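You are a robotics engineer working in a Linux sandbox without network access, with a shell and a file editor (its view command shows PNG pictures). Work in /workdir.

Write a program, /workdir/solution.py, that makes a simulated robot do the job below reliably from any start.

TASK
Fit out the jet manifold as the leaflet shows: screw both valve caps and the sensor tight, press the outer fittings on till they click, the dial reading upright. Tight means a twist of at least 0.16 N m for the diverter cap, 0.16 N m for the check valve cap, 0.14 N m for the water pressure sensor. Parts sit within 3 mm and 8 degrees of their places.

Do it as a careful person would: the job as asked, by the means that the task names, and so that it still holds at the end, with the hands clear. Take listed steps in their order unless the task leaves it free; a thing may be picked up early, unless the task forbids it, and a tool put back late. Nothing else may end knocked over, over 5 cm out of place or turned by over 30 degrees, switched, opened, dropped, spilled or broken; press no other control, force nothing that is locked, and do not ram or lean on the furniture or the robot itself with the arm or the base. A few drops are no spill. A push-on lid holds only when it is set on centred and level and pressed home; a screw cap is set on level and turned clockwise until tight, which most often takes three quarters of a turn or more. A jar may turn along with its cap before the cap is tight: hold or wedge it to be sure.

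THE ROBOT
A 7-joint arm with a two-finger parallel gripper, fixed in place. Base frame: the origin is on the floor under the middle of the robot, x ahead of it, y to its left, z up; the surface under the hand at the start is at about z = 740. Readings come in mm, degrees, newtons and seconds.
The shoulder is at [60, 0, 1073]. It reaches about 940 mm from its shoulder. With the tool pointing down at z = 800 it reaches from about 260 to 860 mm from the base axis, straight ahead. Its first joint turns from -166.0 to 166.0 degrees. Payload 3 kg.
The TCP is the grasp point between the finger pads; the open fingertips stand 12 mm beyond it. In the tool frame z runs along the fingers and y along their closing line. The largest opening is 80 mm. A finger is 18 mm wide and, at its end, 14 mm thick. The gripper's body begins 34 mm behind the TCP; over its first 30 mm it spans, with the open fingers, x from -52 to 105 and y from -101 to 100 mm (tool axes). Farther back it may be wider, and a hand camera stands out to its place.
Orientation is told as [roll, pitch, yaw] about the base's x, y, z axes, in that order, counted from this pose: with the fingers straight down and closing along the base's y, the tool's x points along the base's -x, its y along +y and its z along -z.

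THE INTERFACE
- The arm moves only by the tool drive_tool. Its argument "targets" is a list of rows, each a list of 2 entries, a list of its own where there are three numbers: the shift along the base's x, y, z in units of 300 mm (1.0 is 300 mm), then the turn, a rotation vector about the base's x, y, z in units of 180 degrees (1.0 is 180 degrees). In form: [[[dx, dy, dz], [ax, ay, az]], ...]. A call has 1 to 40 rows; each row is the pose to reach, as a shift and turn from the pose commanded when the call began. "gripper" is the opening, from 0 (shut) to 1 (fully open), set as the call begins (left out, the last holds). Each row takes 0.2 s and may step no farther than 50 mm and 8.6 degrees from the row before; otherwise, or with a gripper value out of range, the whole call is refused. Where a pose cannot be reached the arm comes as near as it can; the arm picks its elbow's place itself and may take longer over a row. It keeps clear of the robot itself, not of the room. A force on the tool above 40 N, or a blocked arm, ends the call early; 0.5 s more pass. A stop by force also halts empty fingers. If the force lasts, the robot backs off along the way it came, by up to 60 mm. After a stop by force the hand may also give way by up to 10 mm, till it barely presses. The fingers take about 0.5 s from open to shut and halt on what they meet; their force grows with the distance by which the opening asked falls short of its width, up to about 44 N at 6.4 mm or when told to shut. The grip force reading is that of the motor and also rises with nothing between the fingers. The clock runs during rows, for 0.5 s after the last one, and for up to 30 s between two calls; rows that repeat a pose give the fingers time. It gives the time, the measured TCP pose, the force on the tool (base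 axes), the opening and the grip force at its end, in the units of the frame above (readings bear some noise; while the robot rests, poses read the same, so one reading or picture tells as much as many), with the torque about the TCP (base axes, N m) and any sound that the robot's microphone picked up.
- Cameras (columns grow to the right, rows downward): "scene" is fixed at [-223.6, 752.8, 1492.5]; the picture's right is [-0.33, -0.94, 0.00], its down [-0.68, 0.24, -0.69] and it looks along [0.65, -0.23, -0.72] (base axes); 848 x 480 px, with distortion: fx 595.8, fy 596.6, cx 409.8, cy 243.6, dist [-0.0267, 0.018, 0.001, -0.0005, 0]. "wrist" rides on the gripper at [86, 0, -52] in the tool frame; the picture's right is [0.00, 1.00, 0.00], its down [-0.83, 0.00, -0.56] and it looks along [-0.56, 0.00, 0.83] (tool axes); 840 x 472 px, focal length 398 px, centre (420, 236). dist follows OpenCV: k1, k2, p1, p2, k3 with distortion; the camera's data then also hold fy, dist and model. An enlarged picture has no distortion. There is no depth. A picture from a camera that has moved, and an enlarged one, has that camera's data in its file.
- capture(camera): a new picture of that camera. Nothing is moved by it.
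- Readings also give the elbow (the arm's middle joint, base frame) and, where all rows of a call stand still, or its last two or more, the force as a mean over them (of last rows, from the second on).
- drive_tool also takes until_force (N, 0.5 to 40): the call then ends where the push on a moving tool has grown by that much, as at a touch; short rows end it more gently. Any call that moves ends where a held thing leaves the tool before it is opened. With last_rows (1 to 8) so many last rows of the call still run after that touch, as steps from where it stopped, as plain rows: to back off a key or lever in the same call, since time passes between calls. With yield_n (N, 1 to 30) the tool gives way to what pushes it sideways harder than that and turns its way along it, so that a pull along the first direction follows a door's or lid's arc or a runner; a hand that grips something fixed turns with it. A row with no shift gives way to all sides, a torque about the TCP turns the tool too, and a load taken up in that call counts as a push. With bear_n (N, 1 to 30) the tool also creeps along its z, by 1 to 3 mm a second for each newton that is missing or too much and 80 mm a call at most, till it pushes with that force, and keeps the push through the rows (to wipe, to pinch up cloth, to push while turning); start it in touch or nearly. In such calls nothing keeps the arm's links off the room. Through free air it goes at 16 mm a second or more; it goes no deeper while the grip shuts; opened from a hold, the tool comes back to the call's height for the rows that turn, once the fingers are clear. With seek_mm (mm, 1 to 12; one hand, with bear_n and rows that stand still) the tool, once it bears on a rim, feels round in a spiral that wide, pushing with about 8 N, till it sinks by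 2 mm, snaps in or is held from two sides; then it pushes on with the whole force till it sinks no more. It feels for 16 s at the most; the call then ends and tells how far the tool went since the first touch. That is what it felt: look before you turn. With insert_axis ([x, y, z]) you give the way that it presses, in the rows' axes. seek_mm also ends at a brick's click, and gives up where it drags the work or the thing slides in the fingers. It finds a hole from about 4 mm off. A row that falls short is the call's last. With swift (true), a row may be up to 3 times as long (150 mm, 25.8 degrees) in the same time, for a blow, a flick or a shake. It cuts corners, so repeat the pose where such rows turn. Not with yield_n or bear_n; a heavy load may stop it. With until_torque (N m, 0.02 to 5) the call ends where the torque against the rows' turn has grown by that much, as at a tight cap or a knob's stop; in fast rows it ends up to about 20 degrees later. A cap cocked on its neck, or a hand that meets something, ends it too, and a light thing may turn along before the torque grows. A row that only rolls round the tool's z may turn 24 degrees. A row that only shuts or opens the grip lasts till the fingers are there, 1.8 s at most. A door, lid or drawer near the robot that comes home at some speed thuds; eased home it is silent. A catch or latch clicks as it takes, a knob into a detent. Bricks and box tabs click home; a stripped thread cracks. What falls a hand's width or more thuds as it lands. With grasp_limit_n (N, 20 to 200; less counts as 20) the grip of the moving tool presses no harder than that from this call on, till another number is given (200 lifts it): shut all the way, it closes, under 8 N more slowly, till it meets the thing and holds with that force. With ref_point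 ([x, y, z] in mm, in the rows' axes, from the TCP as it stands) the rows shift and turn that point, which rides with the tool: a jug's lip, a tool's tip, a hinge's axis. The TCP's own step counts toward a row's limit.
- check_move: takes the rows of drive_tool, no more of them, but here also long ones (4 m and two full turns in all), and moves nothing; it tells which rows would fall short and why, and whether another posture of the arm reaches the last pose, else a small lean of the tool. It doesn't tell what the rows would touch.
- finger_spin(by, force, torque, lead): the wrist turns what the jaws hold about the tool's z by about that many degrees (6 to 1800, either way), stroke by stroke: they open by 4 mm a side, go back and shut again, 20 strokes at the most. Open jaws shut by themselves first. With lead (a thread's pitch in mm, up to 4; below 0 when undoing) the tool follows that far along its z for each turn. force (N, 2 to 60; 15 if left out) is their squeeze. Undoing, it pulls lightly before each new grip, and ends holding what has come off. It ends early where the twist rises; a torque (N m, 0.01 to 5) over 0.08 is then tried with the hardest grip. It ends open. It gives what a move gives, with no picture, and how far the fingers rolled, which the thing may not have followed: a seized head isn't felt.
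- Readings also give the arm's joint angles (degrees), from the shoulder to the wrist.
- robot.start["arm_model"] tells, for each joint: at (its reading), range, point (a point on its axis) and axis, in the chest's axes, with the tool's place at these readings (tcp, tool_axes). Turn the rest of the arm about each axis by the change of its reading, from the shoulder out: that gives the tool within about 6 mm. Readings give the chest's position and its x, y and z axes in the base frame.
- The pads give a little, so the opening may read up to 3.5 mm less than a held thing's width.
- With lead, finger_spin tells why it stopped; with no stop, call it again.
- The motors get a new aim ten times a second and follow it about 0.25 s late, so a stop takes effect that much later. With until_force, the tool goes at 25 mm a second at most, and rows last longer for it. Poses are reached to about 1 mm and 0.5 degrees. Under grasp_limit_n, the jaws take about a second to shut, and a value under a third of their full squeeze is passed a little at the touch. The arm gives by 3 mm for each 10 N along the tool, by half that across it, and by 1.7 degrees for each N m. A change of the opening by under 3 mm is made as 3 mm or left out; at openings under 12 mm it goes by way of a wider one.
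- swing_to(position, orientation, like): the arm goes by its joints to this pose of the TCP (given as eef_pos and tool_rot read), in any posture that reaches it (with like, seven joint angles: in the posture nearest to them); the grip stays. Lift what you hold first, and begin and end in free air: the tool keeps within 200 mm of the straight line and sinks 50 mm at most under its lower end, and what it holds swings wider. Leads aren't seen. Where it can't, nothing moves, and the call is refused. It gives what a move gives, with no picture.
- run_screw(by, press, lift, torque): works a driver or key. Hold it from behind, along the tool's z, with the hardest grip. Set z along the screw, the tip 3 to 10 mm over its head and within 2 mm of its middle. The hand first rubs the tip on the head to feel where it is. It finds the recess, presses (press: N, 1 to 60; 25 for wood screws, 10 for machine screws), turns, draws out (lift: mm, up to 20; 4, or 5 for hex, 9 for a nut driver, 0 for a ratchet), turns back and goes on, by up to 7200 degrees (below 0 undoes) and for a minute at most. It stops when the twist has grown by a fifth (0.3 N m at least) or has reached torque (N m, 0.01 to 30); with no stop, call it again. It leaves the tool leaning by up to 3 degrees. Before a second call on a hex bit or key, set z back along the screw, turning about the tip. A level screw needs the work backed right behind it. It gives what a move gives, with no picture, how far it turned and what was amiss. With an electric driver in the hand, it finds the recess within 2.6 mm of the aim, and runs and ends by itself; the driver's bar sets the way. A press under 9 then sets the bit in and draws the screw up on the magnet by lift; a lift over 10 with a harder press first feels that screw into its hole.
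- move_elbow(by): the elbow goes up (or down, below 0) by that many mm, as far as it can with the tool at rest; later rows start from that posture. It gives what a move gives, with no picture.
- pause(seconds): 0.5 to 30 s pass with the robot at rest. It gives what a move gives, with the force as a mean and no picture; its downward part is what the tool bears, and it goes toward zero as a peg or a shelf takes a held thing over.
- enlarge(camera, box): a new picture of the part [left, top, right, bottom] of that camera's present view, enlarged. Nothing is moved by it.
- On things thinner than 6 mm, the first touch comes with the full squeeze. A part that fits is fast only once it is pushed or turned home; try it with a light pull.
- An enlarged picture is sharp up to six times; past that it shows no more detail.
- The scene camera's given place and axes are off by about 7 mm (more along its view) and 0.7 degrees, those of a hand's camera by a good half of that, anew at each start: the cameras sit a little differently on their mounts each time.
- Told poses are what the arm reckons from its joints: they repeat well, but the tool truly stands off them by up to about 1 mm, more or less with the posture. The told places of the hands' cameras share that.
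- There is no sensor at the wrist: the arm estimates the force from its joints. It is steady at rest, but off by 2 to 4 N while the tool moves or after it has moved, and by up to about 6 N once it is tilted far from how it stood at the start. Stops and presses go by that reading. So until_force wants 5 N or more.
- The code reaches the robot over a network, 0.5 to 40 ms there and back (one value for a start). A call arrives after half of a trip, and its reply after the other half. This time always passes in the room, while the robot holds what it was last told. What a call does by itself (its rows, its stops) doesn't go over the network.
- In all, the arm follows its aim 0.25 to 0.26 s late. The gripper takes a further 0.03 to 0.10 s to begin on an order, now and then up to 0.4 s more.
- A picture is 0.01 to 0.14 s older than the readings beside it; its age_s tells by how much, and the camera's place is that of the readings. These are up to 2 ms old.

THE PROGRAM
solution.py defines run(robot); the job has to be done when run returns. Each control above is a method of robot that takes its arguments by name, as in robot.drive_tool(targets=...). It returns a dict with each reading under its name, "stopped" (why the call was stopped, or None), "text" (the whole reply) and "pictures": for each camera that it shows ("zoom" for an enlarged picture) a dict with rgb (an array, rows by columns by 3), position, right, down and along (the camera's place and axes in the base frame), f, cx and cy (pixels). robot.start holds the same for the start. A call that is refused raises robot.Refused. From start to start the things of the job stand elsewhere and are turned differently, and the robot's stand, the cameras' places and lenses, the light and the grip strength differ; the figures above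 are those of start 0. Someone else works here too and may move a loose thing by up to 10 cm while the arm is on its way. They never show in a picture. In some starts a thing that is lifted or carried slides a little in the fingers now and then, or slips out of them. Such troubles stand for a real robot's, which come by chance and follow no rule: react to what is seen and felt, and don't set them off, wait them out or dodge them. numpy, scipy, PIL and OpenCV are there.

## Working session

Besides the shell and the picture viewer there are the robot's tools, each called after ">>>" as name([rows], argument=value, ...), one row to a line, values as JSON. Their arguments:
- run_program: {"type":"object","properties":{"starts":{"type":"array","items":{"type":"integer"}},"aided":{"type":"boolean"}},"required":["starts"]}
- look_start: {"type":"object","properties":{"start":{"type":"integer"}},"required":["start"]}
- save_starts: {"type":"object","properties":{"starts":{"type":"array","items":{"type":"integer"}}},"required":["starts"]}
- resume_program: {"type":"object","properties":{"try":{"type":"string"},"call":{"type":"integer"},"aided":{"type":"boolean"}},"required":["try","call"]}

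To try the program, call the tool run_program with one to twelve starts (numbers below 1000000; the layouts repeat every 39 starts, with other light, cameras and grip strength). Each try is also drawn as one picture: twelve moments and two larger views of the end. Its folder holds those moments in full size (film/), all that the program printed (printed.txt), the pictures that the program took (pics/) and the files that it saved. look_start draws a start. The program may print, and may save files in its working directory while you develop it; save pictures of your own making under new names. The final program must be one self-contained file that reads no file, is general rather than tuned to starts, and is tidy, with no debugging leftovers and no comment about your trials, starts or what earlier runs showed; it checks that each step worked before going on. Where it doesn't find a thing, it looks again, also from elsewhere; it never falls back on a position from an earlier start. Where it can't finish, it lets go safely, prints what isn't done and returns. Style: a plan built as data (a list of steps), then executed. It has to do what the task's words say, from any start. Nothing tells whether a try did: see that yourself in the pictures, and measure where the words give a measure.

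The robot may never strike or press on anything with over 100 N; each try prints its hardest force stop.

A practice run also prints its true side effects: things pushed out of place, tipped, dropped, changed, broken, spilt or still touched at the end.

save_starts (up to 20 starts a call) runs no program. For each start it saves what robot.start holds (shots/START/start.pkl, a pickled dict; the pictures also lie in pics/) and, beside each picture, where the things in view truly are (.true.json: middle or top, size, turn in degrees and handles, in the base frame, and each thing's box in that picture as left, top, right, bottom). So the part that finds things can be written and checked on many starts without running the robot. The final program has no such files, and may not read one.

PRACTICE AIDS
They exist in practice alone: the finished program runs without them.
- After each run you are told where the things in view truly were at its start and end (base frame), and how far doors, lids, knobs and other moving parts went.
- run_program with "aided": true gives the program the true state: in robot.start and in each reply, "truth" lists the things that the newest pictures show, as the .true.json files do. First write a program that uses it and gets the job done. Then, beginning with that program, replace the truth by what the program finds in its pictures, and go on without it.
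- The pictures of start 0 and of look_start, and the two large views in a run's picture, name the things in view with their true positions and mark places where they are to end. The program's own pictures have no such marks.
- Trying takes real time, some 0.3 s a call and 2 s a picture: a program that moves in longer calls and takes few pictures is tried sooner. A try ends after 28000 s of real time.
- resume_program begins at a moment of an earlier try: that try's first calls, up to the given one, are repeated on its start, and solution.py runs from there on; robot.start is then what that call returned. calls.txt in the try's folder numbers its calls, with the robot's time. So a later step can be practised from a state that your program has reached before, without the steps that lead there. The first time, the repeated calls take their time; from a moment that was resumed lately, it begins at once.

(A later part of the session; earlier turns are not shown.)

>>> run_program(starts=[239,243,246,247,248,250,251,258,267], aided=false)

```text
start 239: the program ran to its end; ended at 1297 s after 701 calls; force stops 0; side effects: none; picture: runs/034_start239/film.png
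truly, at the start (base frame, mm): diverter gate middle [486.0, 102.0, 778.0], turned 33.0 degrees; stem gland middle [689.0, 182.0, 751.0], turned 118.0 degrees; check valve poppet middle [620.0, 14.0, 763.0], turned 96.0 degrees; coil spring middle [624.0, 127.0, 759.0], turned -35.0 degrees; diverter cap middle [431.0, -158.0, 748.0], turned 19.0 degrees; valve handwheel middle [839.0, 77.0, 752.0], turned -35.0 degrees; check valve cap middle [616.0, -210.0, 755.0], turned -105.0 degrees; hose barb middle [613.0, 76.0, 751.0], turned 76.0 degrees; hose barb middle [526.0, -113.0, 751.0], turned 105.0 degrees; hose barb middle [492.0, -34.0, 751.0], turned -173.0 degrees; blanking stopper middle [675.0, -216.0, 752.0], turned 177.0 degrees; pressure gauge middle [798.0, -313.0, 760.0], turned 173.0 degrees; water pressure sensor middle [769.0, -8.0, 763.0], turned 165.0 degrees; drain cap middle [546.0, -239.0, 750.0], turned -172.0 degrees
truly, at the end (base frame, mm): stem gland middle [716.0, 36.0, 811.0], turned -135.0 degrees; diverter cap middle [715.0, 36.0, 808.0], turned 83.0 degrees; valve handwheel middle [716.0, 36.0, 836.0], turned 90.0 degrees; check valve cap middle [715.0, -28.0, 815.0], turned 32.0 degrees; hose barb middle [715.0, -174.0, 824.0], turned -87.0 degrees; hose barb middle [715.0, -106.0, 824.0], turned 33.0 degrees; hose barb middle [715.0, -72.0, 824.0], turned -149.0 degrees; blanking stopper middle [715.0, -140.0, 816.0], turned -150.0 degrees; pressure gauge middle [767.0, -89.0, 806.0], turned -90.0 degrees; water pressure sensor middle [665.0, -123.0, 811.0], turned -122.0 degrees; drain cap middle [665.0, -174.0, 796.0], turned 67.0 degrees; gauge stand middle [837.0, -122.0, 748.0], turned -90.0 degrees; small capacitor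 middle [595.0, -397.0, 772.0], turned -90.0 degrees; manifold leaflet middle [994.0, -65.0, 873.0], turned -90.0 degrees
hose barb: the hose barb is not seen to be home
hose barb: the held thing left the tool; the commanded pose is now the measured one

start 243: the program ran to its end; ended at 1137 s after 596 calls; force stops 0; side effects: none; picture: runs/034_start243/film.png
truly, at the start (base frame, mm): diverter gate middle [666.0, -291.0, 778.0], turned 40.0 degrees; stem gland middle [726.0, -340.0, 751.0], turned -43.0 degrees; check valve poppet middle [585.0, -268.0, 763.0], turned 105.0 degrees; coil spring middle [655.0, -454.0, 759.0], turned -151.0 degrees; diverter cap middle [310.0, -543.0, 748.0], turned -166.0 degrees; valve handwheel middle [494.0, -244.0, 752.0], turned -25.0 degrees; check valve cap middle [387.0, -300.0, 755.0], turned 2.0 degrees; hose barb middle [331.0, -445.0, 751.0], turned 38.0 degrees; hose barb middle [519.0, -170.0, 751.0], turned 17.0 degrees; hose barb middle [303.0, -337.0, 751.0], turned 0.0 degrees; blanking stopper middle [415.0, -402.0, 752.0], turned 111.0 degrees; pressure gauge middle [277.0, -402.0, 760.0], turned 43.0 degrees; water pressure sensor middle [540.0, -322.0, 763.0], turned 154.0 degrees; drain cap middle [383.0, -203.0, 750.0], turned 41.0 degrees
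truly, at the end (base frame, mm): stem gland middle [567.0, -374.0, 811.0], turned 32.0 degrees; diverter cap middle [566.0, -374.0, 808.0], turned -134.0 degrees; valve handwheel middle [567.0, -375.0, 836.0], turned 90.0 degrees; check valve cap middle [521.0, -419.0, 815.0], turned 47.0 degrees; hose barb middle [418.0, -523.0, 824.0], turned 164.0 degrees; hose barb middle [490.0, -450.0, 824.0], turned 164.0 degrees; hose barb middle [466.0, -474.0, 824.0], turned 166.0 degrees; blanking stopper middle [442.0, -499.0, 816.0], turned 164.0 degrees; pressure gauge middle [515.0, -499.0, 806.0], turned -136.0 degrees; water pressure sensor middle [419.0, -451.0, 811.0], turned -154.0 degrees; drain cap middle [383.0, -487.0, 796.0], turned -123.0 degrees; gauge stand middle [541.0, -572.0, 748.0], turned -135.0 degrees; small capacitor middle [175.0, -595.0, 772.0], turned -135.0 degrees; manifold leaflet middle [705.0, -619.0, 873.0], turned -135.0 degrees
truly, parts that move: bench grinder switch turns from -7 (shut) to 7 (open) degrees: -7 at the start, -7 to -7 on the way, -7 at the end

start 246: the program ran to its end; ended at 1111 s after 583 calls; force stops 0; side effects: none; picture: runs/034_start246/film.png
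truly, at the start (base frame, mm): diverter gate middle [95.0, 630.0, 778.0], turned 69.0 degrees; stem gland middle [168.0, 659.0, 751.0], turned -69.0 degrees; check valve poppet middle [193.0, 728.0, 763.0], turned -136.0 degrees; coil spring middle [350.0, 795.0, 759.0], turned -7.0 degrees; diverter cap middle [645.0, 435.0, 748.0], turned 79.0 degrees; valve handwheel middle [291.0, 756.0, 752.0], turned 1.0 degrees; check valve cap middle [314.0, 402.0, 755.0], turned 169.0 degrees; hose barb middle [449.0, 726.0, 751.0], turned 36.0 degrees; hose barb middle [231.0, 585.0, 751.0], turned 86.0 degrees; hose barb middle [574.0, 347.0, 751.0], turned 55.0 degrees; blanking stopper middle [273.0, 524.0, 752.0], turned -109.0 degrees; pressure gauge middle [514.0, 482.0, 760.0], turned -67.0 degrees; water pressure sensor middle [436.0, 413.0, 755.0], turned 140.0 degrees; drain cap middle [639.0, 564.0, 750.0], turned 105.0 degrees
truly, at the end (base frame, mm): stem gland middle [339.0, 673.0, 811.0], turned -71.0 degrees; diverter cap middle [339.0, 673.0, 808.0], turned -144.0 degrees; valve handwheel middle [339.0, 673.0, 836.0], turned -136.0 degrees; check valve cap middle [384.0, 627.0, 815.0], turned 50.0 degrees; hose barb middle [415.0, 596.0, 824.0], turned -105.0 degrees; hose barb middle [439.0, 572.0, 824.0], turned -106.0 degrees; hose barb middle [487.0, 524.0, 824.0], turned -106.0 degrees; blanking stopper middle [463.0, 548.0, 816.0], turned -106.0 degrees; pressure gauge middle [464.0, 621.0, 806.0], turned -46.0 degrees; water pressure sensor middle [416.0, 525.0, 811.0], turned -102.0 degrees; drain cap middle [452.0, 489.0, 796.0], turned 121.0 degrees; gauge stand middle [537.0, 647.0, 748.0], turned -45.0 degrees; small capacitor middle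 [560.0, 282.0, 772.0], turned -45.0 degrees; manifold leaflet middle [588.0, 812.0, 873.0], turned -44.0 degrees
truly, parts that move: bench grinder switch turns from -7 (shut) to 7 (open) degrees: -7 at the start, -7 to -7 on the way, -7 at the end

start 247: the program ran to its end; ended at 1230 s after 658 calls; force stops 0; side effects: none; picture: runs/034_start247/film.png
truly, at the start (base frame, mm): diverter gate middle [248.0, 621.0, 778.0], turned 144.0 degrees; stem gland middle [374.0, 768.0, 751.0], turned 134.0 degrees; check valve poppet middle [305.0, 651.0, 763.0], turned -154.0 degrees; coil spring middle [355.0, 702.0, 759.0], turned -156.0 degrees; diverter cap middle [448.0, 243.0, 748.0], turned -10.0 degrees; valve handwheel middle [417.0, 721.0, 752.0], turned -29.0 degrees; check valve cap middle [238.0, 429.0, 755.0], turned -122.0 degrees; hose barb middle [491.0, 686.0, 751.0], turned -36.0 degrees; hose barb middle [356.0, 513.0, 751.0], turned -118.0 degrees; hose barb middle [543.0, 324.0, 751.0], turned -131.0 degrees; blanking stopper middle [377.0, 358.0, 752.0], turned -20.0 degrees; pressure gauge middle [673.0, 468.0, 760.0], turned 171.0 degrees; water pressure sensor middle [314.0, 381.0, 755.0], turned 100.0 degrees; drain cap middle [597.0, 433.0, 750.0], turned 162.0 degrees
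truly, at the end (base frame, mm): stem gland middle [409.0, 602.0, 811.0], turned -107.0 degrees; diverter cap middle [409.0, 602.0, 808.0], turned -52.0 degrees; valve handwheel middle [409.0, 602.0, 836.0], turned 135.0 degrees; check valve cap middle [455.0, 556.0, 815.0], turned -73.0 degrees; hose barb middle [510.0, 501.0, 824.0], turned -106.0 degrees; hose barb middle [486.0, 525.0, 824.0], turned -106.0 degrees; hose barb middle [558.0, 453.0, 824.0], turned -167.0 degrees; blanking stopper middle [534.0, 477.0, 816.0], turned -105.0 degrees; pressure gauge middle [535.0, 550.0, 806.0], turned -43.0 degrees; water pressure sensor middle [486.0, 454.0, 811.0], turned -97.0 degrees; drain cap middle [523.0, 418.0, 796.0], turned 117.0 degrees; gauge stand middle [607.0, 576.0, 748.0], turned -45.0 degrees; small capacitor middle [631.0, 211.0, 772.0], turned -45.0 degrees; manifold leaflet middle [655.0, 751.0, 873.0], turned -45.0 degrees

start 248: the program ran to its end; ended at 1197 s after 646 calls; force stops 0; side effects: none; picture: runs/034_start248/film.png
truly, at the start (base frame, mm): diverter gate middle [471.0, 167.0, 778.0], turned -117.0 degrees; stem gland middle [783.0, 219.0, 751.0], turned 114.0 degrees; check valve poppet middle [596.0, 163.0, 763.0], turned -31.0 degrees; coil spring middle [856.0, 239.0, 759.0], turned 119.0 degrees; diverter cap middle [644.0, -164.0, 748.0], turned -54.0 degrees; valve handwheel middle [618.0, 75.0, 752.0], turned -70.0 degrees; check valve cap middle [842.0, 84.0, 755.0], turned 14.0 degrees; hose barb middle [559.0, -125.0, 751.0], turned 12.0 degrees; hose barb middle [552.0, 275.0, 751.0], turned 166.0 degrees; hose barb middle [829.0, -140.0, 751.0], turned 157.0 degrees; blanking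 stopper middle [451.0, -86.0, 752.0], turned 171.0 degrees; pressure gauge middle [543.0, -39.0, 760.0], turned 136.0 degrees; water pressure sensor middle [747.0, -174.0, 755.0], turned 141.0 degrees; drain cap middle [462.0, -146.0, 750.0], turned 56.0 degrees; small capacitor middle [595.0, -297.0, 772.0], turned -90.0 degrees; capacitor boot middle [585.0, -360.0, 751.0], turned -90.0 degrees
truly, at the end (base frame, mm): stem gland middle [715.0, 135.0, 811.0], turned 39.0 degrees; diverter cap middle [715.0, 136.0, 808.0], turned -35.0 degrees; valve handwheel middle [716.0, 136.0, 836.0], turned 134.0 degrees; check valve cap middle [715.0, 72.0, 815.0], turned -105.0 degrees; hose barb middle [715.0, -6.0, 824.0], turned -150.0 degrees; hose barb middle [715.0, -74.0, 824.0], turned -149.0 degrees; hose barb middle [715.0, 28.0, 824.0], turned -149.0 degrees; blanking stopper middle [715.0, -40.0, 816.0], turned -150.0 degrees; pressure gauge middle [767.0, 11.0, 806.0], turned -88.0 degrees; water pressure sensor middle [665.0, -23.0, 811.0], turned -158.0 degrees; drain cap middle [665.0, -74.0, 796.0], turned -78.0 degrees; gauge stand middle [837.0, -22.0, 748.0], turned -90.0 degrees; small capacitor middle [595.0, -297.0, 772.0], turned -90.0 degrees; manifold leaflet middle [984.0, 0.0, 873.0], turned -90.0 degrees
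truly, parts that move: bench grinder wheels turns from 0 (shut) to 180 (open) degrees: 0 at the start, 0 to 0 on the way, 0 at the end
check valve poppet: the check valve poppet is not where it was

start 250: the program ran to its end; ended at 1192 s after 646 calls; force stops 0; side effects: none; picture: runs/034_start250/film.png
truly, at the start (base frame, mm): diverter gate middle [617.0, 204.0, 778.0], turned -132.0 degrees; stem gland middle [518.0, 53.0, 751.0], turned 76.0 degrees; check valve poppet middle [584.0, 12.0, 763.0], turned 4.0 degrees; coil spring middle [457.0, 87.0, 759.0], turned -144.0 degrees; diverter cap middle [657.0, -197.0, 748.0], turned -175.0 degrees; valve handwheel middle [840.0, 208.0, 752.0], turned -131.0 degrees; check valve cap middle [528.0, -213.0, 755.0], turned -2.0 degrees; hose barb middle [594.0, -106.0, 751.0], turned 113.0 degrees; hose barb middle [784.0, -190.0, 751.0], turned -165.0 degrees; hose barb middle [617.0, 87.0, 751.0], turned -151.0 degrees; blanking stopper middle [677.0, -289.0, 752.0], turned -104.0 degrees; pressure gauge middle [805.0, 67.0, 760.0], turned 131.0 degrees; water pressure sensor middle [783.0, -10.0, 763.0], turned -87.0 degrees; drain cap middle [622.0, -55.0, 750.0], turned 29.0 degrees
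truly, at the end (base frame, mm): stem gland middle [715.0, 86.0, 811.0], turned 151.0 degrees; diverter cap middle [715.0, 86.0, 808.0], turned -128.0 degrees; valve handwheel middle [716.0, 86.0, 836.0], turned 1.0 degrees; check valve cap middle [715.0, 22.0, 815.0], turned 164.0 degrees; hose barb middle [715.0, -56.0, 824.0], turned -151.0 degrees; hose barb middle [715.0, -22.0, 824.0], turned -151.0 degrees; hose barb middle [715.0, -124.0, 824.0], turned 150.0 degrees; blanking stopper middle [715.0, -90.0, 816.0], turned -150.0 degrees; pressure gauge middle [767.0, -39.0, 806.0], turned -89.0 degrees; water pressure sensor middle [665.0, -73.0, 811.0], turned -123.0 degrees; drain cap middle [665.0, -124.0, 796.0], turned 75.0 degrees; gauge stand middle [837.0, -72.0, 748.0], turned -90.0 degrees; small capacitor middle [595.0, -347.0, 772.0], turned -90.0 degrees; manifold leaflet middle [983.0, -33.0, 873.0], turned -90.0 degrees
water pressure sensor: the water pressure sensor is not where it was

start 251: the program ran to its end; ended at 1376 s after 744 calls; force stops 0; side effects: none; picture: runs/034_start251/film.png
truly, at the start (base frame, mm): diverter gate middle [429.0, 57.0, 778.0], turned -97.0 degrees; stem gland middle [786.0, 165.0, 751.0], turned -164.0 degrees; check valve poppet middle [735.0, 242.0, 763.0], turned 66.0 degrees; coil spring middle [650.0, 203.0, 759.0], turned -34.0 degrees; diverter cap middle [470.0, -229.0, 748.0], turned -36.0 degrees; valve handwheel middle [601.0, 274.0, 752.0], turned 160.0 degrees; check valve cap middle [459.0, 255.0, 755.0], turned -66.0 degrees; hose barb middle [750.0, 102.0, 751.0], turned 175.0 degrees; hose barb middle [654.0, -165.0, 751.0], turned -119.0 degrees;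 hose barb middle [578.0, 42.0, 751.0], turned 169.0 degrees; blanking stopper middle [554.0, -113.0, 752.0], turned -45.0 degrees; pressure gauge middle [669.0, -247.0, 760.0], turned 11.0 degrees; water pressure sensor middle [546.0, 97.0, 755.0], turned 52.0 degrees; drain cap middle [512.0, 105.0, 750.0], turned 135.0 degrees; small capacitor middle [545.0, -297.0, 772.0], turned -90.0 degrees; capacitor boot middle [535.0, -360.0, 751.0], turned -90.0 degrees
truly, at the end (base frame, mm): stem gland middle [665.0, 135.0, 811.0], turned 166.0 degrees; diverter cap middle [665.0, 136.0, 808.0], turned 145.0 degrees; valve handwheel middle [666.0, 135.0, 836.0], turned -91.0 degrees; check valve cap middle [665.0, 72.0, 815.0], turned 102.0 degrees; hose barb middle [665.0, 28.0, 824.0], turned 153.0 degrees; hose barb middle [665.0, -74.0, 824.0], turned 149.0 degrees; hose barb middle [665.0, -6.0, 824.0], turned -148.0 degrees; blanking stopper middle [665.0, -40.0, 816.0], turned -149.0 degrees; pressure gauge middle [717.0, 11.0, 806.0], turned -91.0 degrees; water pressure sensor middle [615.0, -23.0, 811.0], turned 37.0 degrees; drain cap middle [615.0, -74.0, 796.0], turned 16.0 degrees; gauge stand middle [787.0, -22.0, 748.0], turned -90.0 degrees; small capacitor middle [545.0, -297.0, 772.0], turned -90.0 degrees; manifold leaflet middle [944.0, 68.0, 873.0], turned -90.0 degrees
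truly, parts that move: bench grinder switch turns from -7 (shut) to 7 (open) degrees: -7 at the start, -7 to -7 on the way, -7 at the end
diverter gate: the fingers missed the hose barb
pressure gauge: the pressure gauge is not seen to be home

start 258: the program ran to its end; ended at 1286 s after 683 calls; force stops 0; side effects: none; picture: runs/034_start258/film.png
truly, at the start (base frame, mm): diverter gate middle [740.0, 308.0, 778.0], turned -177.0 degrees; stem gland middle [539.0, 232.0, 751.0], turned -75.0 degrees; check valve poppet middle [441.0, 95.0, 763.0], turned 121.0 degrees; coil spring middle [426.0, 213.0, 759.0], turned 136.0 degrees; diverter cap middle [564.0, -109.0, 748.0], turned -100.0 degrees; valve handwheel middle [808.0, 325.0, 752.0], turned -166.0 degrees; check valve cap middle [546.0, 302.0, 755.0], turned 173.0 degrees; hose barb middle [416.0, -175.0, 751.0], turned -1.0 degrees; hose barb middle [349.0, 233.0, 751.0], turned -50.0 degrees; hose barb middle [524.0, 112.0, 751.0], turned 129.0 degrees; blanking stopper middle [750.0, 120.0, 752.0], turned -7.0 degrees; pressure gauge middle [612.0, -207.0, 760.0], turned -154.0 degrees; water pressure sensor middle [761.0, 231.0, 755.0], turned 56.0 degrees; drain cap middle [801.0, 129.0, 750.0], turned 153.0 degrees; small capacitor middle [545.0, -247.0, 772.0], turned -90.0 degrees; gauge stand middle [787.0, 28.0, 748.0], turned -90.0 degrees
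truly, at the end (base frame, mm): stem gland middle [665.0, 186.0, 811.0], turned -90.0 degrees; diverter cap middle [665.0, 186.0, 808.0], turned -83.0 degrees; valve handwheel middle [665.0, 187.0, 836.0], turned -136.0 degrees; check valve cap middle [665.0, 122.0, 815.0], turned 26.0 degrees; hose barb middle [665.0, 78.0, 824.0], turned -151.0 degrees; hose barb middle [665.0, -24.0, 824.0], turned 148.0 degrees; hose barb middle [665.0, 44.0, 824.0], turned -151.0 degrees; blanking stopper middle [665.0, 10.0, 816.0], turned -150.0 degrees; pressure gauge middle [717.0, 61.0, 806.0], turned -93.0 degrees; water pressure sensor middle [615.0, 27.0, 811.0], turned -107.0 degrees; drain cap middle [615.0, -24.0, 796.0], turned 4.0 degrees; gauge stand middle [787.0, 28.0, 748.0], turned -90.0 degrees; small capacitor middle [545.0, -247.0, 772.0], turned -90.0 degrees; manifold leaflet middle [944.0, 118.0, 873.0], turned -90.0 degrees
truly, parts that move: bench grinder switch turns from -7 (shut) to 7 (open) degrees: -7 at the start, -7 to -7 on the way, -7 at the end
diverter gate: stopped in row 7: the force on the tool changed by as much as was asked; the commanded pose now lies on the row's line, as far along as the tool got

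start 267: the program ran to its end; ended at 1137 s after 610 calls; force stops 0; side effects: none; picture: runs/034_start267/film.png
truly, at the start (base frame, mm): diverter gate middle [727.0, 248.0, 778.0], turned -172.0 degrees; stem gland middle [556.0, 49.0, 751.0], turned 83.0 degrees; check valve poppet middle [548.0, 143.0, 763.0], turned -117.0 degrees; coil spring middle [611.0, 177.0, 759.0], turned 98.0 degrees; diverter cap middle [791.0, -314.0, 748.0], turned -3.0 degrees; valve handwheel middle [669.0, 202.0, 752.0], turned -178.0 degrees; check valve cap middle [436.0, 44.0, 755.0], turned -56.0 degrees; hose barb middle [635.0, -163.0, 751.0], turned -109.0 degrees; hose barb middle [579.0, -124.0, 751.0], turned -171.0 degrees; hose barb middle [510.0, -37.0, 751.0], turned 10.0 degrees; blanking stopper middle [542.0, -218.0, 752.0], turned 99.0 degrees; pressure gauge middle [798.0, 39.0, 760.0], turned -61.0 degrees; water pressure sensor middle [508.0, -109.0, 755.0], turned -97.0 degrees; drain cap middle [716.0, -261.0, 750.0], turned 53.0 degrees; small capacitor middle [545.0, -347.0, 772.0], turned -90.0 degrees; capacitor boot middle [535.0, -410.0, 751.0], turned -90.0 degrees
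truly, at the end (base frame, mm): stem gland middle [665.0, 86.0, 811.0], turned -144.0 degrees; diverter cap middle [665.0, 86.0, 808.0], turned -46.0 degrees; valve handwheel middle [666.0, 86.0, 836.0], turned -44.0 degrees; check valve cap middle [665.0, 22.0, 815.0], turned -98.0 degrees; hose barb middle [665.0, -56.0, 824.0], turned -90.0 degrees; hose barb middle [665.0, -22.0, 824.0], turned -88.0 degrees; hose barb middle [665.0, -124.0, 824.0], turned -151.0 degrees; blanking stopper middle [665.0, -90.0, 816.0], turned -151.0 degrees; pressure gauge middle [717.0, -39.0, 806.0], turned -90.0 degrees; water pressure sensor middle [615.0, -73.0, 811.0], turned -122.0 degrees; drain cap middle [615.0, -124.0, 796.0], turned -171.0 degrees; gauge stand middle [787.0, -72.0, 748.0], turned -90.0 degrees; small capacitor middle [545.0, -347.0, 772.0], turned -90.0 degrees; manifold leaflet middle [944.0, 18.0, 873.0], turned -90.0 degrees
```

```bash
cd /workdir && md5sum solution.py tmp/final_034.py && ls runs/034_start258 && ls runs/034_start258/pics | head -50 | tr '\n' ' ' && sed -n 30,75p runs/034_start258/calls.txt | cut -c1-60 | tr '\n' ';'
```

```text
f75e33059026025bf0a1997ca94502dd  solution.py
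f75e33059026025bf0a1997ca94502dd  tmp/final_034.py
calls.txt
film
film.png
pics
printed.txt
solution.py
000_scene.json 000_scene.png 000_wrist.json 000_wrist.png 003_wrist.json 003_wrist.png 007_wrist.json 007_wrist.png 010_wrist.json 010_wrist.png 014_wrist.json 014_wrist.png 017_wrist.json 017_wrist.png 021_wrist.json 021_wrist.png 024_wrist.json 024_wrist.png 028_wrist.json 028_wrist.png 032_wrist.json 032_wrist.png 035_wrist.json 035_wrist.png 039_wrist.json 039_wrist.png 044_wrist.json 044_wrist.png 049_wrist.json 049_wrist.png 057_wrist.json 057_wrist.png 070_wrist.json 070_wrist.png 081_wrist.json 081_wrist.png 085_wrist.json 085_wrist.png 088_wrist.json 088_wrist.png 092_wrist.json 092_wrist.png 095_wrist.json 095_wrist.png 098_wrist.json 098_wrist.png 102_wrist.json 102_wrist.png 105_wrist.json 105_wrist.png 30 36.4 s capture;31 39.3 s swing_to;32 40.3 s pause;33 40.3 s capture;34 71.7 s drive_tool;35 74.0 s swing_to;36 75.0 s pause;37 75.0 s capture;38 76.0 s drive_tool;39 78.1 s drive_tool;40 79.1 s pause;41 79.1 s capture;42 80.5 s drive_tool;43 81.4 s drive_tool;44 82.6 s drive_tool;45 85.9 s swing_to;46 87.0 s drive_tool;47 88.0 s pause;48 88.1 s capture;49 89.9 s drive_tool;50 91.8 s drive_tool;51 92.5 s drive_tool;52 93.7 s drive_tool;53 94.8 s drive_tool;54 113.0 s drive_tool;55 114.3 s drive_tool;56 118.8 s swing_to;57 119.8 s pause;58 119.8 s capture;59 120.9 s drive_tool;60 122.9 s drive_tool;61 123.9 s pause;62 124.6 s drive_tool;63 125.8 s drive_tool;64 127.9 s drive_tool;65 129.0 s drive_tool;66 131.4 s swing_to;67 132.5 s pause;68 132.5 s capture;69 135.0 s swing_to;70 136.0 s pause;71 136.0 s capture;72 138.8 s swing_to;73 139.8 s pause;74 139.8 s capture;75 142.2 s swing_to;
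```

View /workdir/runs/034_start258/film.png

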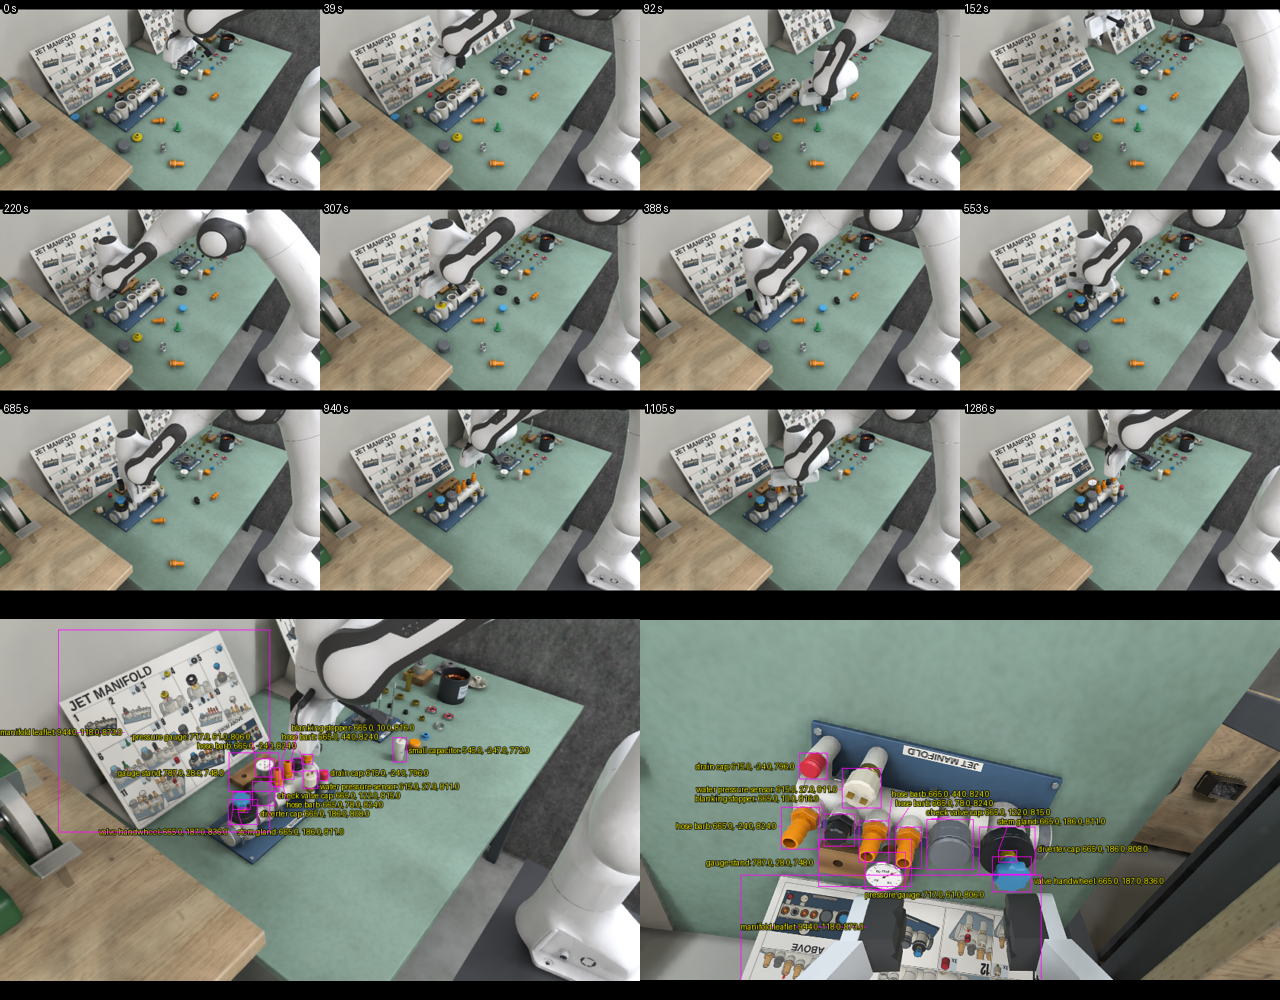

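```bash
cd /workdir && md5sum solution.py tmp/final_034.py && wc solution.py
```

```text
f75e33059026025bf0a1997ca94502dd  solution.py
f75e33059026025bf0a1997ca94502dd  tmp/final_034.py
 2017 12041 99875 solution.py
```

>>> run_program(starts=[274,276,277,279,280,283,288,291,293])

```text
start 274: the program ran to its end; ended at 1110 s after 604 calls; force stops 0; side effects: none; picture: runs/035_start274/film.png
truly, at the start (base frame, mm): diverter gate middle [619.0, 343.0, 778.0], turned -37.0 degrees; stem gland middle [563.0, 160.0, 751.0], turned -141.0 degrees; check valve poppet middle [509.0, 241.0, 763.0], turned 62.0 degrees; coil spring middle [787.0, 407.0, 759.0], turned 58.0 degrees; diverter cap middle [423.0, 37.0, 748.0], turned 48.0 degrees; valve handwheel middle [759.0, 342.0, 752.0], turned -74.0 degrees; check valve cap middle [774.0, 264.0, 755.0], turned -28.0 degrees; hose barb middle [615.0, -70.0, 751.0], turned 82.0 degrees; hose barb middle [642.0, -14.0, 751.0], turned -103.0 degrees; hose barb middle [544.0, 374.0, 751.0], turned 42.0 degrees; blanking stopper middle [509.0, 82.0, 752.0], turned -77.0 degrees; pressure gauge middle [773.0, -43.0, 760.0], turned -54.0 degrees; water pressure sensor middle [685.0, -120.0, 755.0], turned 39.0 degrees; drain cap middle [562.0, 26.0, 750.0], turned -114.0 degrees
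truly, at the end (base frame, mm): stem gland middle [666.0, 236.0, 811.0], turned 26.0 degrees; diverter cap middle [665.0, 236.0, 808.0], turned 96.0 degrees; valve handwheel middle [666.0, 235.0, 836.0], turned 180.0 degrees; check valve cap middle [665.0, 172.0, 815.0], turned -162.0 degrees; hose barb middle [665.0, 26.0, 824.0], turned 150.0 degrees; hose barb middle [665.0, 128.0, 824.0], turned -90.0 degrees; hose barb middle [665.0, 94.0, 824.0], turned -151.0 degrees; blanking stopper middle [665.0, 60.0, 816.0], turned -150.0 degrees; pressure gauge middle [717.0, 111.0, 806.0], turned -91.0 degrees; water pressure sensor middle [615.0, 77.0, 811.0], turned -127.0 degrees; drain cap middle [615.0, 26.0, 796.0], turned -84.0 degrees; gauge stand middle [787.0, 78.0, 748.0], turned -90.0 degrees; small capacitor middle [545.0, -197.0, 772.0], turned -90.0 degrees; manifold leaflet middle [944.0, 152.0, 873.0], turned -91.0 degrees
truly, parts that move: bench grinder switch turns from -7 (shut) to 7 (open) degrees: -7 at the start, -7 to -7 on the way, -7 at the end

start 276: the program ran to its end; ended at 1134 s after 606 calls; force stops 0; side effects: none; picture: runs/035_start276/film.png
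truly, at the start (base frame, mm): diverter gate middle [281.0, 751.0, 778.0], turned -35.0 degrees; stem gland middle [416.0, 746.0, 751.0], turned -39.0 degrees; check valve poppet middle [303.0, 836.0, 763.0], turned -48.0 degrees; coil spring middle [128.0, 696.0, 759.0], turned 66.0 degrees; diverter cap middle [525.0, 471.0, 748.0], turned -154.0 degrees; valve handwheel middle [314.0, 549.0, 752.0], turned -101.0 degrees; check valve cap middle [195.0, 680.0, 755.0], turned 119.0 degrees; hose barb middle [84.0, 546.0, 751.0], turned 144.0 degrees; hose barb middle [270.0, 430.0, 751.0], turned -108.0 degrees; hose barb middle [383.0, 402.0, 751.0], turned -92.0 degrees; blanking stopper middle [617.0, 408.0, 752.0], turned -42.0 degrees; pressure gauge middle [233.0, 604.0, 760.0], turned -62.0 degrees; water pressure sensor middle [528.0, 342.0, 755.0], turned 121.0 degrees; drain cap middle [565.0, 538.0, 750.0], turned 96.0 degrees; small capacitor middle [560.0, 281.0, 772.0], turned -45.0 degrees; capacitor boot middle [598.0, 230.0, 751.0], turned -45.0 degrees
truly, at the end (base frame, mm): stem gland middle [339.0, 673.0, 811.0], turned 176.0 degrees; diverter cap middle [339.0, 672.0, 808.0], turned 163.0 degrees; valve handwheel middle [339.0, 673.0, 836.0], turned -136.0 degrees; check valve cap middle [384.0, 627.0, 815.0], turned -15.0 degrees; hose barb middle [487.0, 524.0, 824.0], turned -165.0 degrees; hose barb middle [415.0, 596.0, 824.0], turned -105.0 degrees; hose barb middle [439.0, 572.0, 824.0], turned -105.0 degrees; blanking stopper middle [463.0, 548.0, 816.0], turned -107.0 degrees; pressure gauge middle [464.0, 621.0, 806.0], turned -47.0 degrees; water pressure sensor middle [416.0, 525.0, 811.0], turned -91.0 degrees; drain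 cap middle [452.0, 489.0, 796.0], turned 21.0 degrees; gauge stand middle [537.0, 647.0, 748.0], turned -45.0 degrees; small capacitor middle [560.0, 281.0, 772.0], turned -45.0 degrees; manifold leaflet middle [584.0, 821.0, 873.0], turned -45.0 degrees
truly, parts that move: bench grinder switch turns from -7 (shut) to 7 (open) degrees: -7 at the start, -7 to -7 on the way, -7 at the end

start 277: the program ran to its end; ended at 1148 s after 636 calls; force stops 0; side effects: none; picture: runs/035_start277/film.png
truly, at the start (base frame, mm): diverter gate middle [434.0, 111.0, 778.0], turned 113.0 degrees; stem gland middle [543.0, 114.0, 751.0], turned -123.0 degrees; check valve poppet middle [746.0, 253.0, 763.0], turned 94.0 degrees; coil spring middle [781.0, 162.0, 759.0], turned -18.0 degrees; diverter cap middle [631.0, -160.0, 748.0], turned -125.0 degrees; valve handwheel middle [804.0, 231.0, 752.0], turned 4.0 degrees; check valve cap middle [422.0, 222.0, 755.0], turned 122.0 degrees; hose barb middle [601.0, 296.0, 751.0], turned 145.0 degrees; hose barb middle [500.0, -96.0, 751.0], turned -4.0 degrees; hose barb middle [547.0, 234.0, 751.0], turned 95.0 degrees; blanking stopper middle [739.0, -136.0, 752.0], turned -63.0 degrees; pressure gauge middle [531.0, 29.0, 760.0], turned -163.0 degrees; water pressure sensor middle [718.0, -196.0, 755.0], turned -99.0 degrees; drain cap middle [809.0, -216.0, 750.0], turned -98.0 degrees; small capacitor middle [545.0, -297.0, 772.0], turned -90.0 degrees
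truly, at the end (base frame, mm): stem gland middle [665.0, 136.0, 811.0], turned 13.0 degrees; diverter cap middle [665.0, 136.0, 808.0], turned -90.0 degrees; valve handwheel middle [665.0, 136.0, 836.0], turned 179.0 degrees; check valve cap middle [665.0, 72.0, 815.0], turned 32.0 degrees; hose barb middle [665.0, 28.0, 824.0], turned -150.0 degrees; hose barb middle [665.0, -6.0, 824.0], turned -149.0 degrees; hose barb middle [665.0, -74.0, 824.0], turned 150.0 degrees; blanking stopper middle [665.0, -40.0, 816.0], turned -150.0 degrees; pressure gauge middle [717.0, 11.0, 806.0], turned -90.0 degrees; water pressure sensor middle [615.0, -23.0, 811.0], turned -136.0 degrees; drain cap middle [615.0, -74.0, 796.0], turned -69.0 degrees; gauge stand middle [787.0, -22.0, 748.0], turned -90.0 degrees; small capacitor middle [545.0, -297.0, 772.0], turned -90.0 degrees; manifold leaflet middle [944.0, 68.0, 873.0], turned -90.0 degrees
pressure gauge: the pressure gauge is not seen to be home

start 279: the program ran to its end; ended at 1283 s after 726 calls; force stops 0; side effects: none; picture: runs/035_start279/film.png
truly, at the start (base frame, mm): diverter gate middle [668.0, 383.0, 778.0], turned -34.0 degrees; stem gland middle [506.0, 164.0, 751.0], turned 40.0 degrees; check valve poppet middle [490.0, 415.0, 763.0], turned 158.0 degrees; coil spring middle [422.0, 183.0, 759.0], turned 148.0 degrees; diverter cap middle [711.0, 26.0, 748.0], turned 106.0 degrees; valve handwheel middle [786.0, 433.0, 752.0], turned 146.0 degrees; check valve cap middle [565.0, 376.0, 755.0], turned -34.0 degrees; hose barb middle [547.0, -1.0, 751.0], turned 141.0 degrees; hose barb middle [710.0, -79.0, 751.0], turned 177.0 degrees; hose barb middle [549.0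, 91.0, 751.0], turned -75.0 degrees; blanking stopper middle [502.0, -87.0, 752.0], turned -96.0 degrees; pressure gauge middle [744.0, 225.0, 760.0], turned 97.0 degrees; water pressure sensor middle [784.0, 333.0, 755.0], turned 86.0 degrees; drain cap middle [582.0, 273.0, 750.0], turned 168.0 degrees
truly, at the end (base frame, mm): stem gland middle [665.0, 286.0, 811.0], turned 99.0 degrees; diverter cap middle [665.0, 286.0, 808.0], turned -116.0 degrees; valve handwheel middle [666.0, 286.0, 836.0], turned -90.0 degrees; check valve cap middle [665.0, 222.0, 815.0], turned -64.0 degrees; hose barb middle [665.0, 144.0, 824.0], turned -151.0 degrees; hose barb middle [665.0, 178.0, 824.0], turned -151.0 degrees; hose barb middle [665.0, 76.0, 824.0], turned 149.0 degrees; blanking stopper middle [665.0, 110.0, 816.0], turned -149.0 degrees; pressure gauge middle [717.0, 161.0, 806.0], turned -92.0 degrees; water pressure sensor middle [615.0, 127.0, 811.0], turned 141.0 degrees; drain cap middle [615.0, 76.0, 796.0], turned -177.0 degrees; gauge stand middle [787.0, 128.0, 748.0], turned -90.0 degrees; small capacitor middle [545.0, -147.0, 772.0], turned -90.0 degrees; manifold leaflet middle [944.0, 218.0, 873.0], turned -90.0 degrees
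truly, parts that move: bench grinder switch turns from -7 (shut) to 7 (open) degrees: -7 at the start, -7 to -7 on the way, -7 at the end
check valve cap: the check valve cap is not where it was
hose barb: the hose barb is not seen to be home

start 280: the program ran to its end; ended at 1257 s after 680 calls; force stops 0; side effects: none; picture: runs/035_start280/film.png
truly, at the start (base frame, mm): diverter gate middle [584.0, -127.0, 778.0], turned -144.0 degrees; stem gland middle [647.0, 161.0, 751.0], turned -15.0 degrees; check valve poppet middle [574.0, 122.0, 763.0], turned -73.0 degrees; coil spring middle [839.0, 139.0, 759.0], turned 118.0 degrees; diverter cap middle [506.0, -292.0, 748.0], turned -9.0 degrees; valve handwheel middle [749.0, 119.0, 752.0], turned -125.0 degrees; check valve cap middle [827.0, 13.0, 755.0], turned -141.0 degrees; hose barb middle [776.0, 220.0, 751.0], turned -7.0 degrees; hose barb middle [575.0, -228.0, 751.0], turned -175.0 degrees; hose barb middle [769.0, -211.0, 751.0], turned 104.0 degrees; blanking stopper middle [459.0, 110.0, 752.0], turned -80.0 degrees; pressure gauge middle [802.0, -122.0, 760.0], turned -40.0 degrees; water pressure sensor middle [737.0, -337.0, 755.0], turned 27.0 degrees; drain cap middle [625.0, -25.0, 750.0], turned -163.0 degrees
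truly, at the end (base frame, mm): stem gland middle [715.0, 36.0, 811.0], turned 89.0 degrees; diverter cap middle [715.0, 36.0, 808.0], turned -22.0 degrees; valve handwheel middle [716.0, 36.0, 836.0], turned 135.0 degrees; check valve cap middle [715.0, -28.0, 815.0], turned -18.0 degrees; hose barb middle [715.0, -174.0, 824.0], turned 148.0 degrees; hose barb middle [715.0, -106.0, 824.0], turned -150.0 degrees; hose barb middle [715.0, -72.0, 824.0], turned -149.0 degrees; blanking stopper middle [715.0, -140.0, 816.0], turned -150.0 degrees; pressure gauge middle [767.0, -89.0, 806.0], turned -91.0 degrees; water pressure sensor middle [665.0, -123.0, 811.0], turned -143.0 degrees; drain cap middle [665.0, -174.0, 796.0], turned -94.0 degrees; gauge stand middle [837.0, -122.0, 748.0], turned -90.0 degrees; small capacitor middle [595.0, -397.0, 772.0], turned -90.0 degrees; manifold leaflet middle [994.0, -32.0, 873.0], turned -90.0 degrees
drain cap: the drain cap is not where it was

start 283: the program ran to its end; ended at 1324 s after 743 calls; force stops 0; side effects: none; picture: runs/035_start283/film.png
truly, at the start (base frame, mm): diverter gate middle [479.0, 170.0, 778.0], turned -119.0 degrees; stem gland middle [598.0, 199.0, 751.0], turned 64.0 degrees; check valve poppet middle [574.0, 275.0, 763.0], turned -145.0 degrees; coil spring middle [612.0, 326.0, 759.0], turned -142.0 degrees; diverter cap middle [639.0, -43.0, 748.0], turned 34.0 degrees; valve handwheel middle [846.0, 280.0, 752.0], turned -47.0 degrees; check valve cap middle [470.0, 27.0, 755.0], turned 168.0 degrees; hose barb middle [712.0, 346.0, 751.0], turned -21.0 degrees; hose barb middle [516.0, 353.0, 751.0], turned -46.0 degrees; hose barb middle [854.0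, -85.0, 751.0], turned 26.0 degrees; blanking stopper middle [727.0, -23.0, 752.0], turned 65.0 degrees; pressure gauge middle [792.0, 357.0, 760.0], turned -159.0 degrees; water pressure sensor middle [498.0, -113.0, 755.0], turned -13.0 degrees; drain cap middle [776.0, -100.0, 750.0], turned 101.0 degrees; small capacitor middle [595.0, -197.0, 772.0], turned -90.0 degrees; capacitor boot middle [585.0, -260.0, 751.0], turned -90.0 degrees
truly, at the end (base frame, mm): stem gland middle [715.0, 236.0, 811.0], turned -162.0 degrees; diverter cap middle [715.0, 236.0, 808.0], turned 36.0 degrees; valve handwheel middle [715.0, 236.0, 836.0], turned 135.0 degrees; check valve cap middle [715.0, 172.0, 815.0], turned -130.0 degrees; hose barb middle [715.0, 26.0, 824.0], turned -152.0 degrees; hose barb middle [715.0, 128.0, 824.0], turned -33.0 degrees; hose barb middle [715.0, 94.0, 824.0], turned -150.0 degrees; blanking stopper middle [715.0, 60.0, 816.0], turned 148.0 degrees; pressure gauge middle [767.0, 111.0, 806.0], turned -90.0 degrees; water pressure sensor middle [665.0, 77.0, 811.0], turned 157.0 degrees; drain cap middle [665.0, 26.0, 796.0], turned -139.0 degrees; gauge stand middle [837.0, 78.0, 748.0], turned -90.0 degrees; manifold leaflet middle [994.0, 168.0, 873.0], turned -90.0 degrees
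hose barb: stopped in row 3: the held thing left the tool; the commanded pose is now the measured one
hose barb: the hose barb is not seen to be home

start 288: the program ran to its end; ended at 1375 s after 801 calls; force stops 0; side effects: none; picture: runs/035_start288/film.png
truly, at the start (base frame, mm): diverter gate middle [177.0, 487.0, 778.0], turned 24.0 degrees; stem gland middle [286.0, 683.0, 751.0], turned -20.0 degrees; check valve poppet middle [187.0, 669.0, 763.0], turned -72.0 degrees; coil spring middle [438.0, 316.0, 759.0], turned -160.0 degrees; diverter cap middle [644.0, 377.0, 748.0], turned 172.0 degrees; valve handwheel middle [358.0, 757.0, 752.0], turned 165.0 degrees; check valve cap middle [275.0, 424.0, 755.0], turned -135.0 degrees; hose barb middle [266.0, 529.0, 751.0], turned -59.0 degrees; hose barb middle [487.0, 392.0, 751.0], turned 103.0 degrees; hose barb middle [406.0, 451.0, 751.0], turned -9.0 degrees; blanking stopper middle [534.0, 351.0, 752.0], turned -124.0 degrees; pressure gauge middle [596.0, 504.0, 760.0], turned -145.0 degrees; water pressure sensor middle [487.0, 692.0, 755.0], turned -93.0 degrees; drain cap middle [538.0, 452.0, 750.0], turned -164.0 degrees; gauge stand middle [572.0, 612.0, 748.0], turned -45.0 degrees; small capacitor middle [595.0, 246.0, 772.0], turned -45.0 degrees
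truly, at the end (base frame, mm): stem gland middle [374.0, 638.0, 811.0], turned -63.0 degrees; diverter cap middle [374.0, 637.0, 808.0], turned -81.0 degrees; valve handwheel middle [374.0, 638.0, 836.0], turned -45.0 degrees; check valve cap middle [419.0, 592.0, 815.0], turned 107.0 degrees; hose barb middle [450.0, 561.0, 824.0], turned -105.0 degrees; hose barb middle [522.0, 489.0, 824.0], turned -165.0 degrees; hose barb middle [474.0, 537.0, 824.0], turned -105.0 degrees; blanking stopper middle [498.0, 513.0, 816.0], turned -108.0 degrees; pressure gauge middle [499.0, 586.0, 806.0], turned -43.0 degrees; water pressure sensor middle [451.0, 489.0, 811.0], turned -121.0 degrees; drain cap middle [487.0, 453.0, 796.0], turned 136.0 degrees; gauge stand middle [572.0, 612.0, 748.0], turned -45.0 degrees; small capacitor middle [595.0, 246.0, 772.0], turned -45.0 degrees; manifold leaflet middle [617.0, 764.0, 873.0], turned -46.0 degrees
truly, parts that move: bench grinder wheels turns from 0 (shut) to 180 (open) degrees: 0 at the start, 0 to 0 on the way, 0 at the end
diverter gate: the diverter gate slipped out
hose barb: the hose barb is not seen to be home
hose barb: the hose barb is not seen to be home
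blanking stopper: the blanking stopper is not seen to be home

start 291: the program ran to its end; ended at 1342 s after 759 calls; force stops 1, the hardest at 40 N; side effects: none; picture: runs/035_start291/film.png
truly, at the start (base frame, mm): diverter gate middle [682.0, 228.0, 778.0], turned 47.0 degrees; stem gland middle [408.0, 218.0, 751.0], turned 98.0 degrees; check valve poppet middle [581.0, 271.0, 763.0], turned -2.0 degrees; coil spring middle [429.0, 315.0, 759.0], turned 44.0 degrees; diverter cap middle [748.0, -172.0, 748.0], turned -25.0 degrees; valve handwheel middle [756.0, 272.0, 752.0], turned 9.0 degrees; check valve cap middle [776.0, 106.0, 755.0], turned -27.0 degrees; hose barb middle [565.0, 151.0, 751.0], turned -2.0 degrees; hose barb middle [472.0, 232.0, 751.0], turned -25.0 degrees; hose barb middle [516.0, -203.0, 751.0], turned -2.0 degrees; blanking stopper middle [555.0, -28.0, 752.0], turned 38.0 degrees; pressure gauge middle [565.0, -135.0, 760.0], turned -91.0 degrees; water pressure sensor middle [451.0, -99.0, 755.0], turned 14.0 degrees; drain cap middle [620.0, -139.0, 750.0], turned -53.0 degrees; small capacitor middle [545.0, -297.0, 772.0], turned -90.0 degrees; capacitor boot middle [535.0, -360.0, 751.0], turned -90.0 degrees
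truly, at the end (base frame, mm): stem gland middle [665.0, 136.0, 811.0], turned 21.0 degrees; diverter cap middle [665.0, 136.0, 808.0], turned -38.0 degrees; valve handwheel middle [666.0, 136.0, 836.0], turned -179.0 degrees; check valve cap middle [665.0, 72.0, 815.0], turned 110.0 degrees; hose barb middle [665.0, 28.0, 824.0], turned -147.0 degrees; hose barb middle [665.0, -6.0, 824.0], turned -150.0 degrees; hose barb middle [665.0, -74.0, 824.0], turned -150.0 degrees; blanking stopper middle [665.0, -40.0, 816.0], turned -150.0 degrees; pressure gauge middle [717.0, 11.0, 806.0], turned -91.0 degrees; water pressure sensor middle [615.0, -23.0, 811.0], turned -143.0 degrees; drain cap middle [615.0, -74.0, 796.0], turned -127.0 degrees; gauge stand middle [787.0, -22.0, 748.0], turned -90.0 degrees; small capacitor middle [545.0, -297.0, 772.0], turned -90.0 degrees; manifold leaflet middle [933.0, 61.0, 873.0], turned -93.0 degrees
truly, parts that move: bench grinder switch turns from -7 (shut) to 7 (open) degrees: -7 at the start, -7 to -7 on the way, -7 at the end
stem gland: the stem gland is not where it was
stem gland: stopped in row 7: the force on the tool changed by as much as was asked; the commanded pose now lies on the row's line, as far along as the tool got
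valve handwheel: the valve handwheel is not seen to be home

start 293: the program ran to its end; ended at 1152 s after 633 calls; force stops 0; side effects: none; picture: runs/035_start293/film.png
truly, at the start (base frame, mm): diverter gate middle [666.0, 247.0, 778.0], turned 40.0 degrees; stem gland middle [518.0, 19.0, 751.0], turned 140.0 degrees; check valve poppet middle [536.0, 249.0, 763.0], turned -149.0 degrees; coil spring middle [589.0, 251.0, 759.0], turned 46.0 degrees; diverter cap middle [634.0, -268.0, 748.0], turned 71.0 degrees; valve handwheel middle [767.0, 266.0, 752.0], turned -101.0 degrees; check valve cap middle [520.0, 152.0, 755.0], turned 55.0 degrees; hose barb middle [789.0, -141.0, 751.0], turned 43.0 degrees; hose barb middle [714.0, -156.0, 751.0], turned 178.0 degrees; hose barb middle [413.0, -170.0, 751.0], turned 49.0 degrees; blanking stopper middle [762.0, 136.0, 752.0], turned -55.0 degrees; pressure gauge middle [638.0, -179.0, 760.0], turned -8.0 degrees; water pressure sensor middle [746.0, -46.0, 763.0], turned 27.0 degrees; drain cap middle [798.0, 73.0, 750.0], turned -93.0 degrees; bench grinder switch middle [673.0, 630.0, 928.0], turned to -7.0 degrees (shut -7.0, open 7.0); bench grinder wheels middle [748.0, 630.0, 1025.0], turned to 0.0 degrees (shut 0.0, open 180.0)
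truly, at the end (base frame, mm): stem gland middle [665.0, 136.0, 811.0], turned -56.0 degrees; diverter cap middle [665.0, 136.0, 808.0], turned -108.0 degrees; valve handwheel middle [665.0, 136.0, 836.0], turned -44.0 degrees; check valve cap middle [665.0, 72.0, 815.0], turned 28.0 degrees; hose barb middle [665.0, -74.0, 824.0], turned -150.0 degrees; hose barb middle [665.0, -6.0, 824.0], turned -147.0 degrees; hose barb middle [665.0, 28.0, 824.0], turned -149.0 degrees; blanking stopper middle [665.0, -40.0, 816.0], turned -150.0 degrees; pressure gauge middle [717.0, 11.0, 806.0], turned -91.0 degrees; water pressure sensor middle [615.0, -23.0, 811.0], turned -105.0 degrees; drain cap middle [615.0, -74.0, 796.0], turned 116.0 degrees; gauge stand middle [787.0, -22.0, 748.0], turned -90.0 degrees; small capacitor middle [545.0, -297.0, 772.0], turned -90.0 degrees; manifold leaflet middle [934.0, 81.0, 873.0], turned -89.0 degrees
truly, parts that move: bench grinder switch turns from -7 (shut) to 7 (open) degrees: -7 at the start, -7 to -7 on the way, -7 at the end; bench grinder wheels turns from 0 (shut) to 180 (open) degrees: 0 at the start, 0 to 0 on the way, 0 at the end
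```

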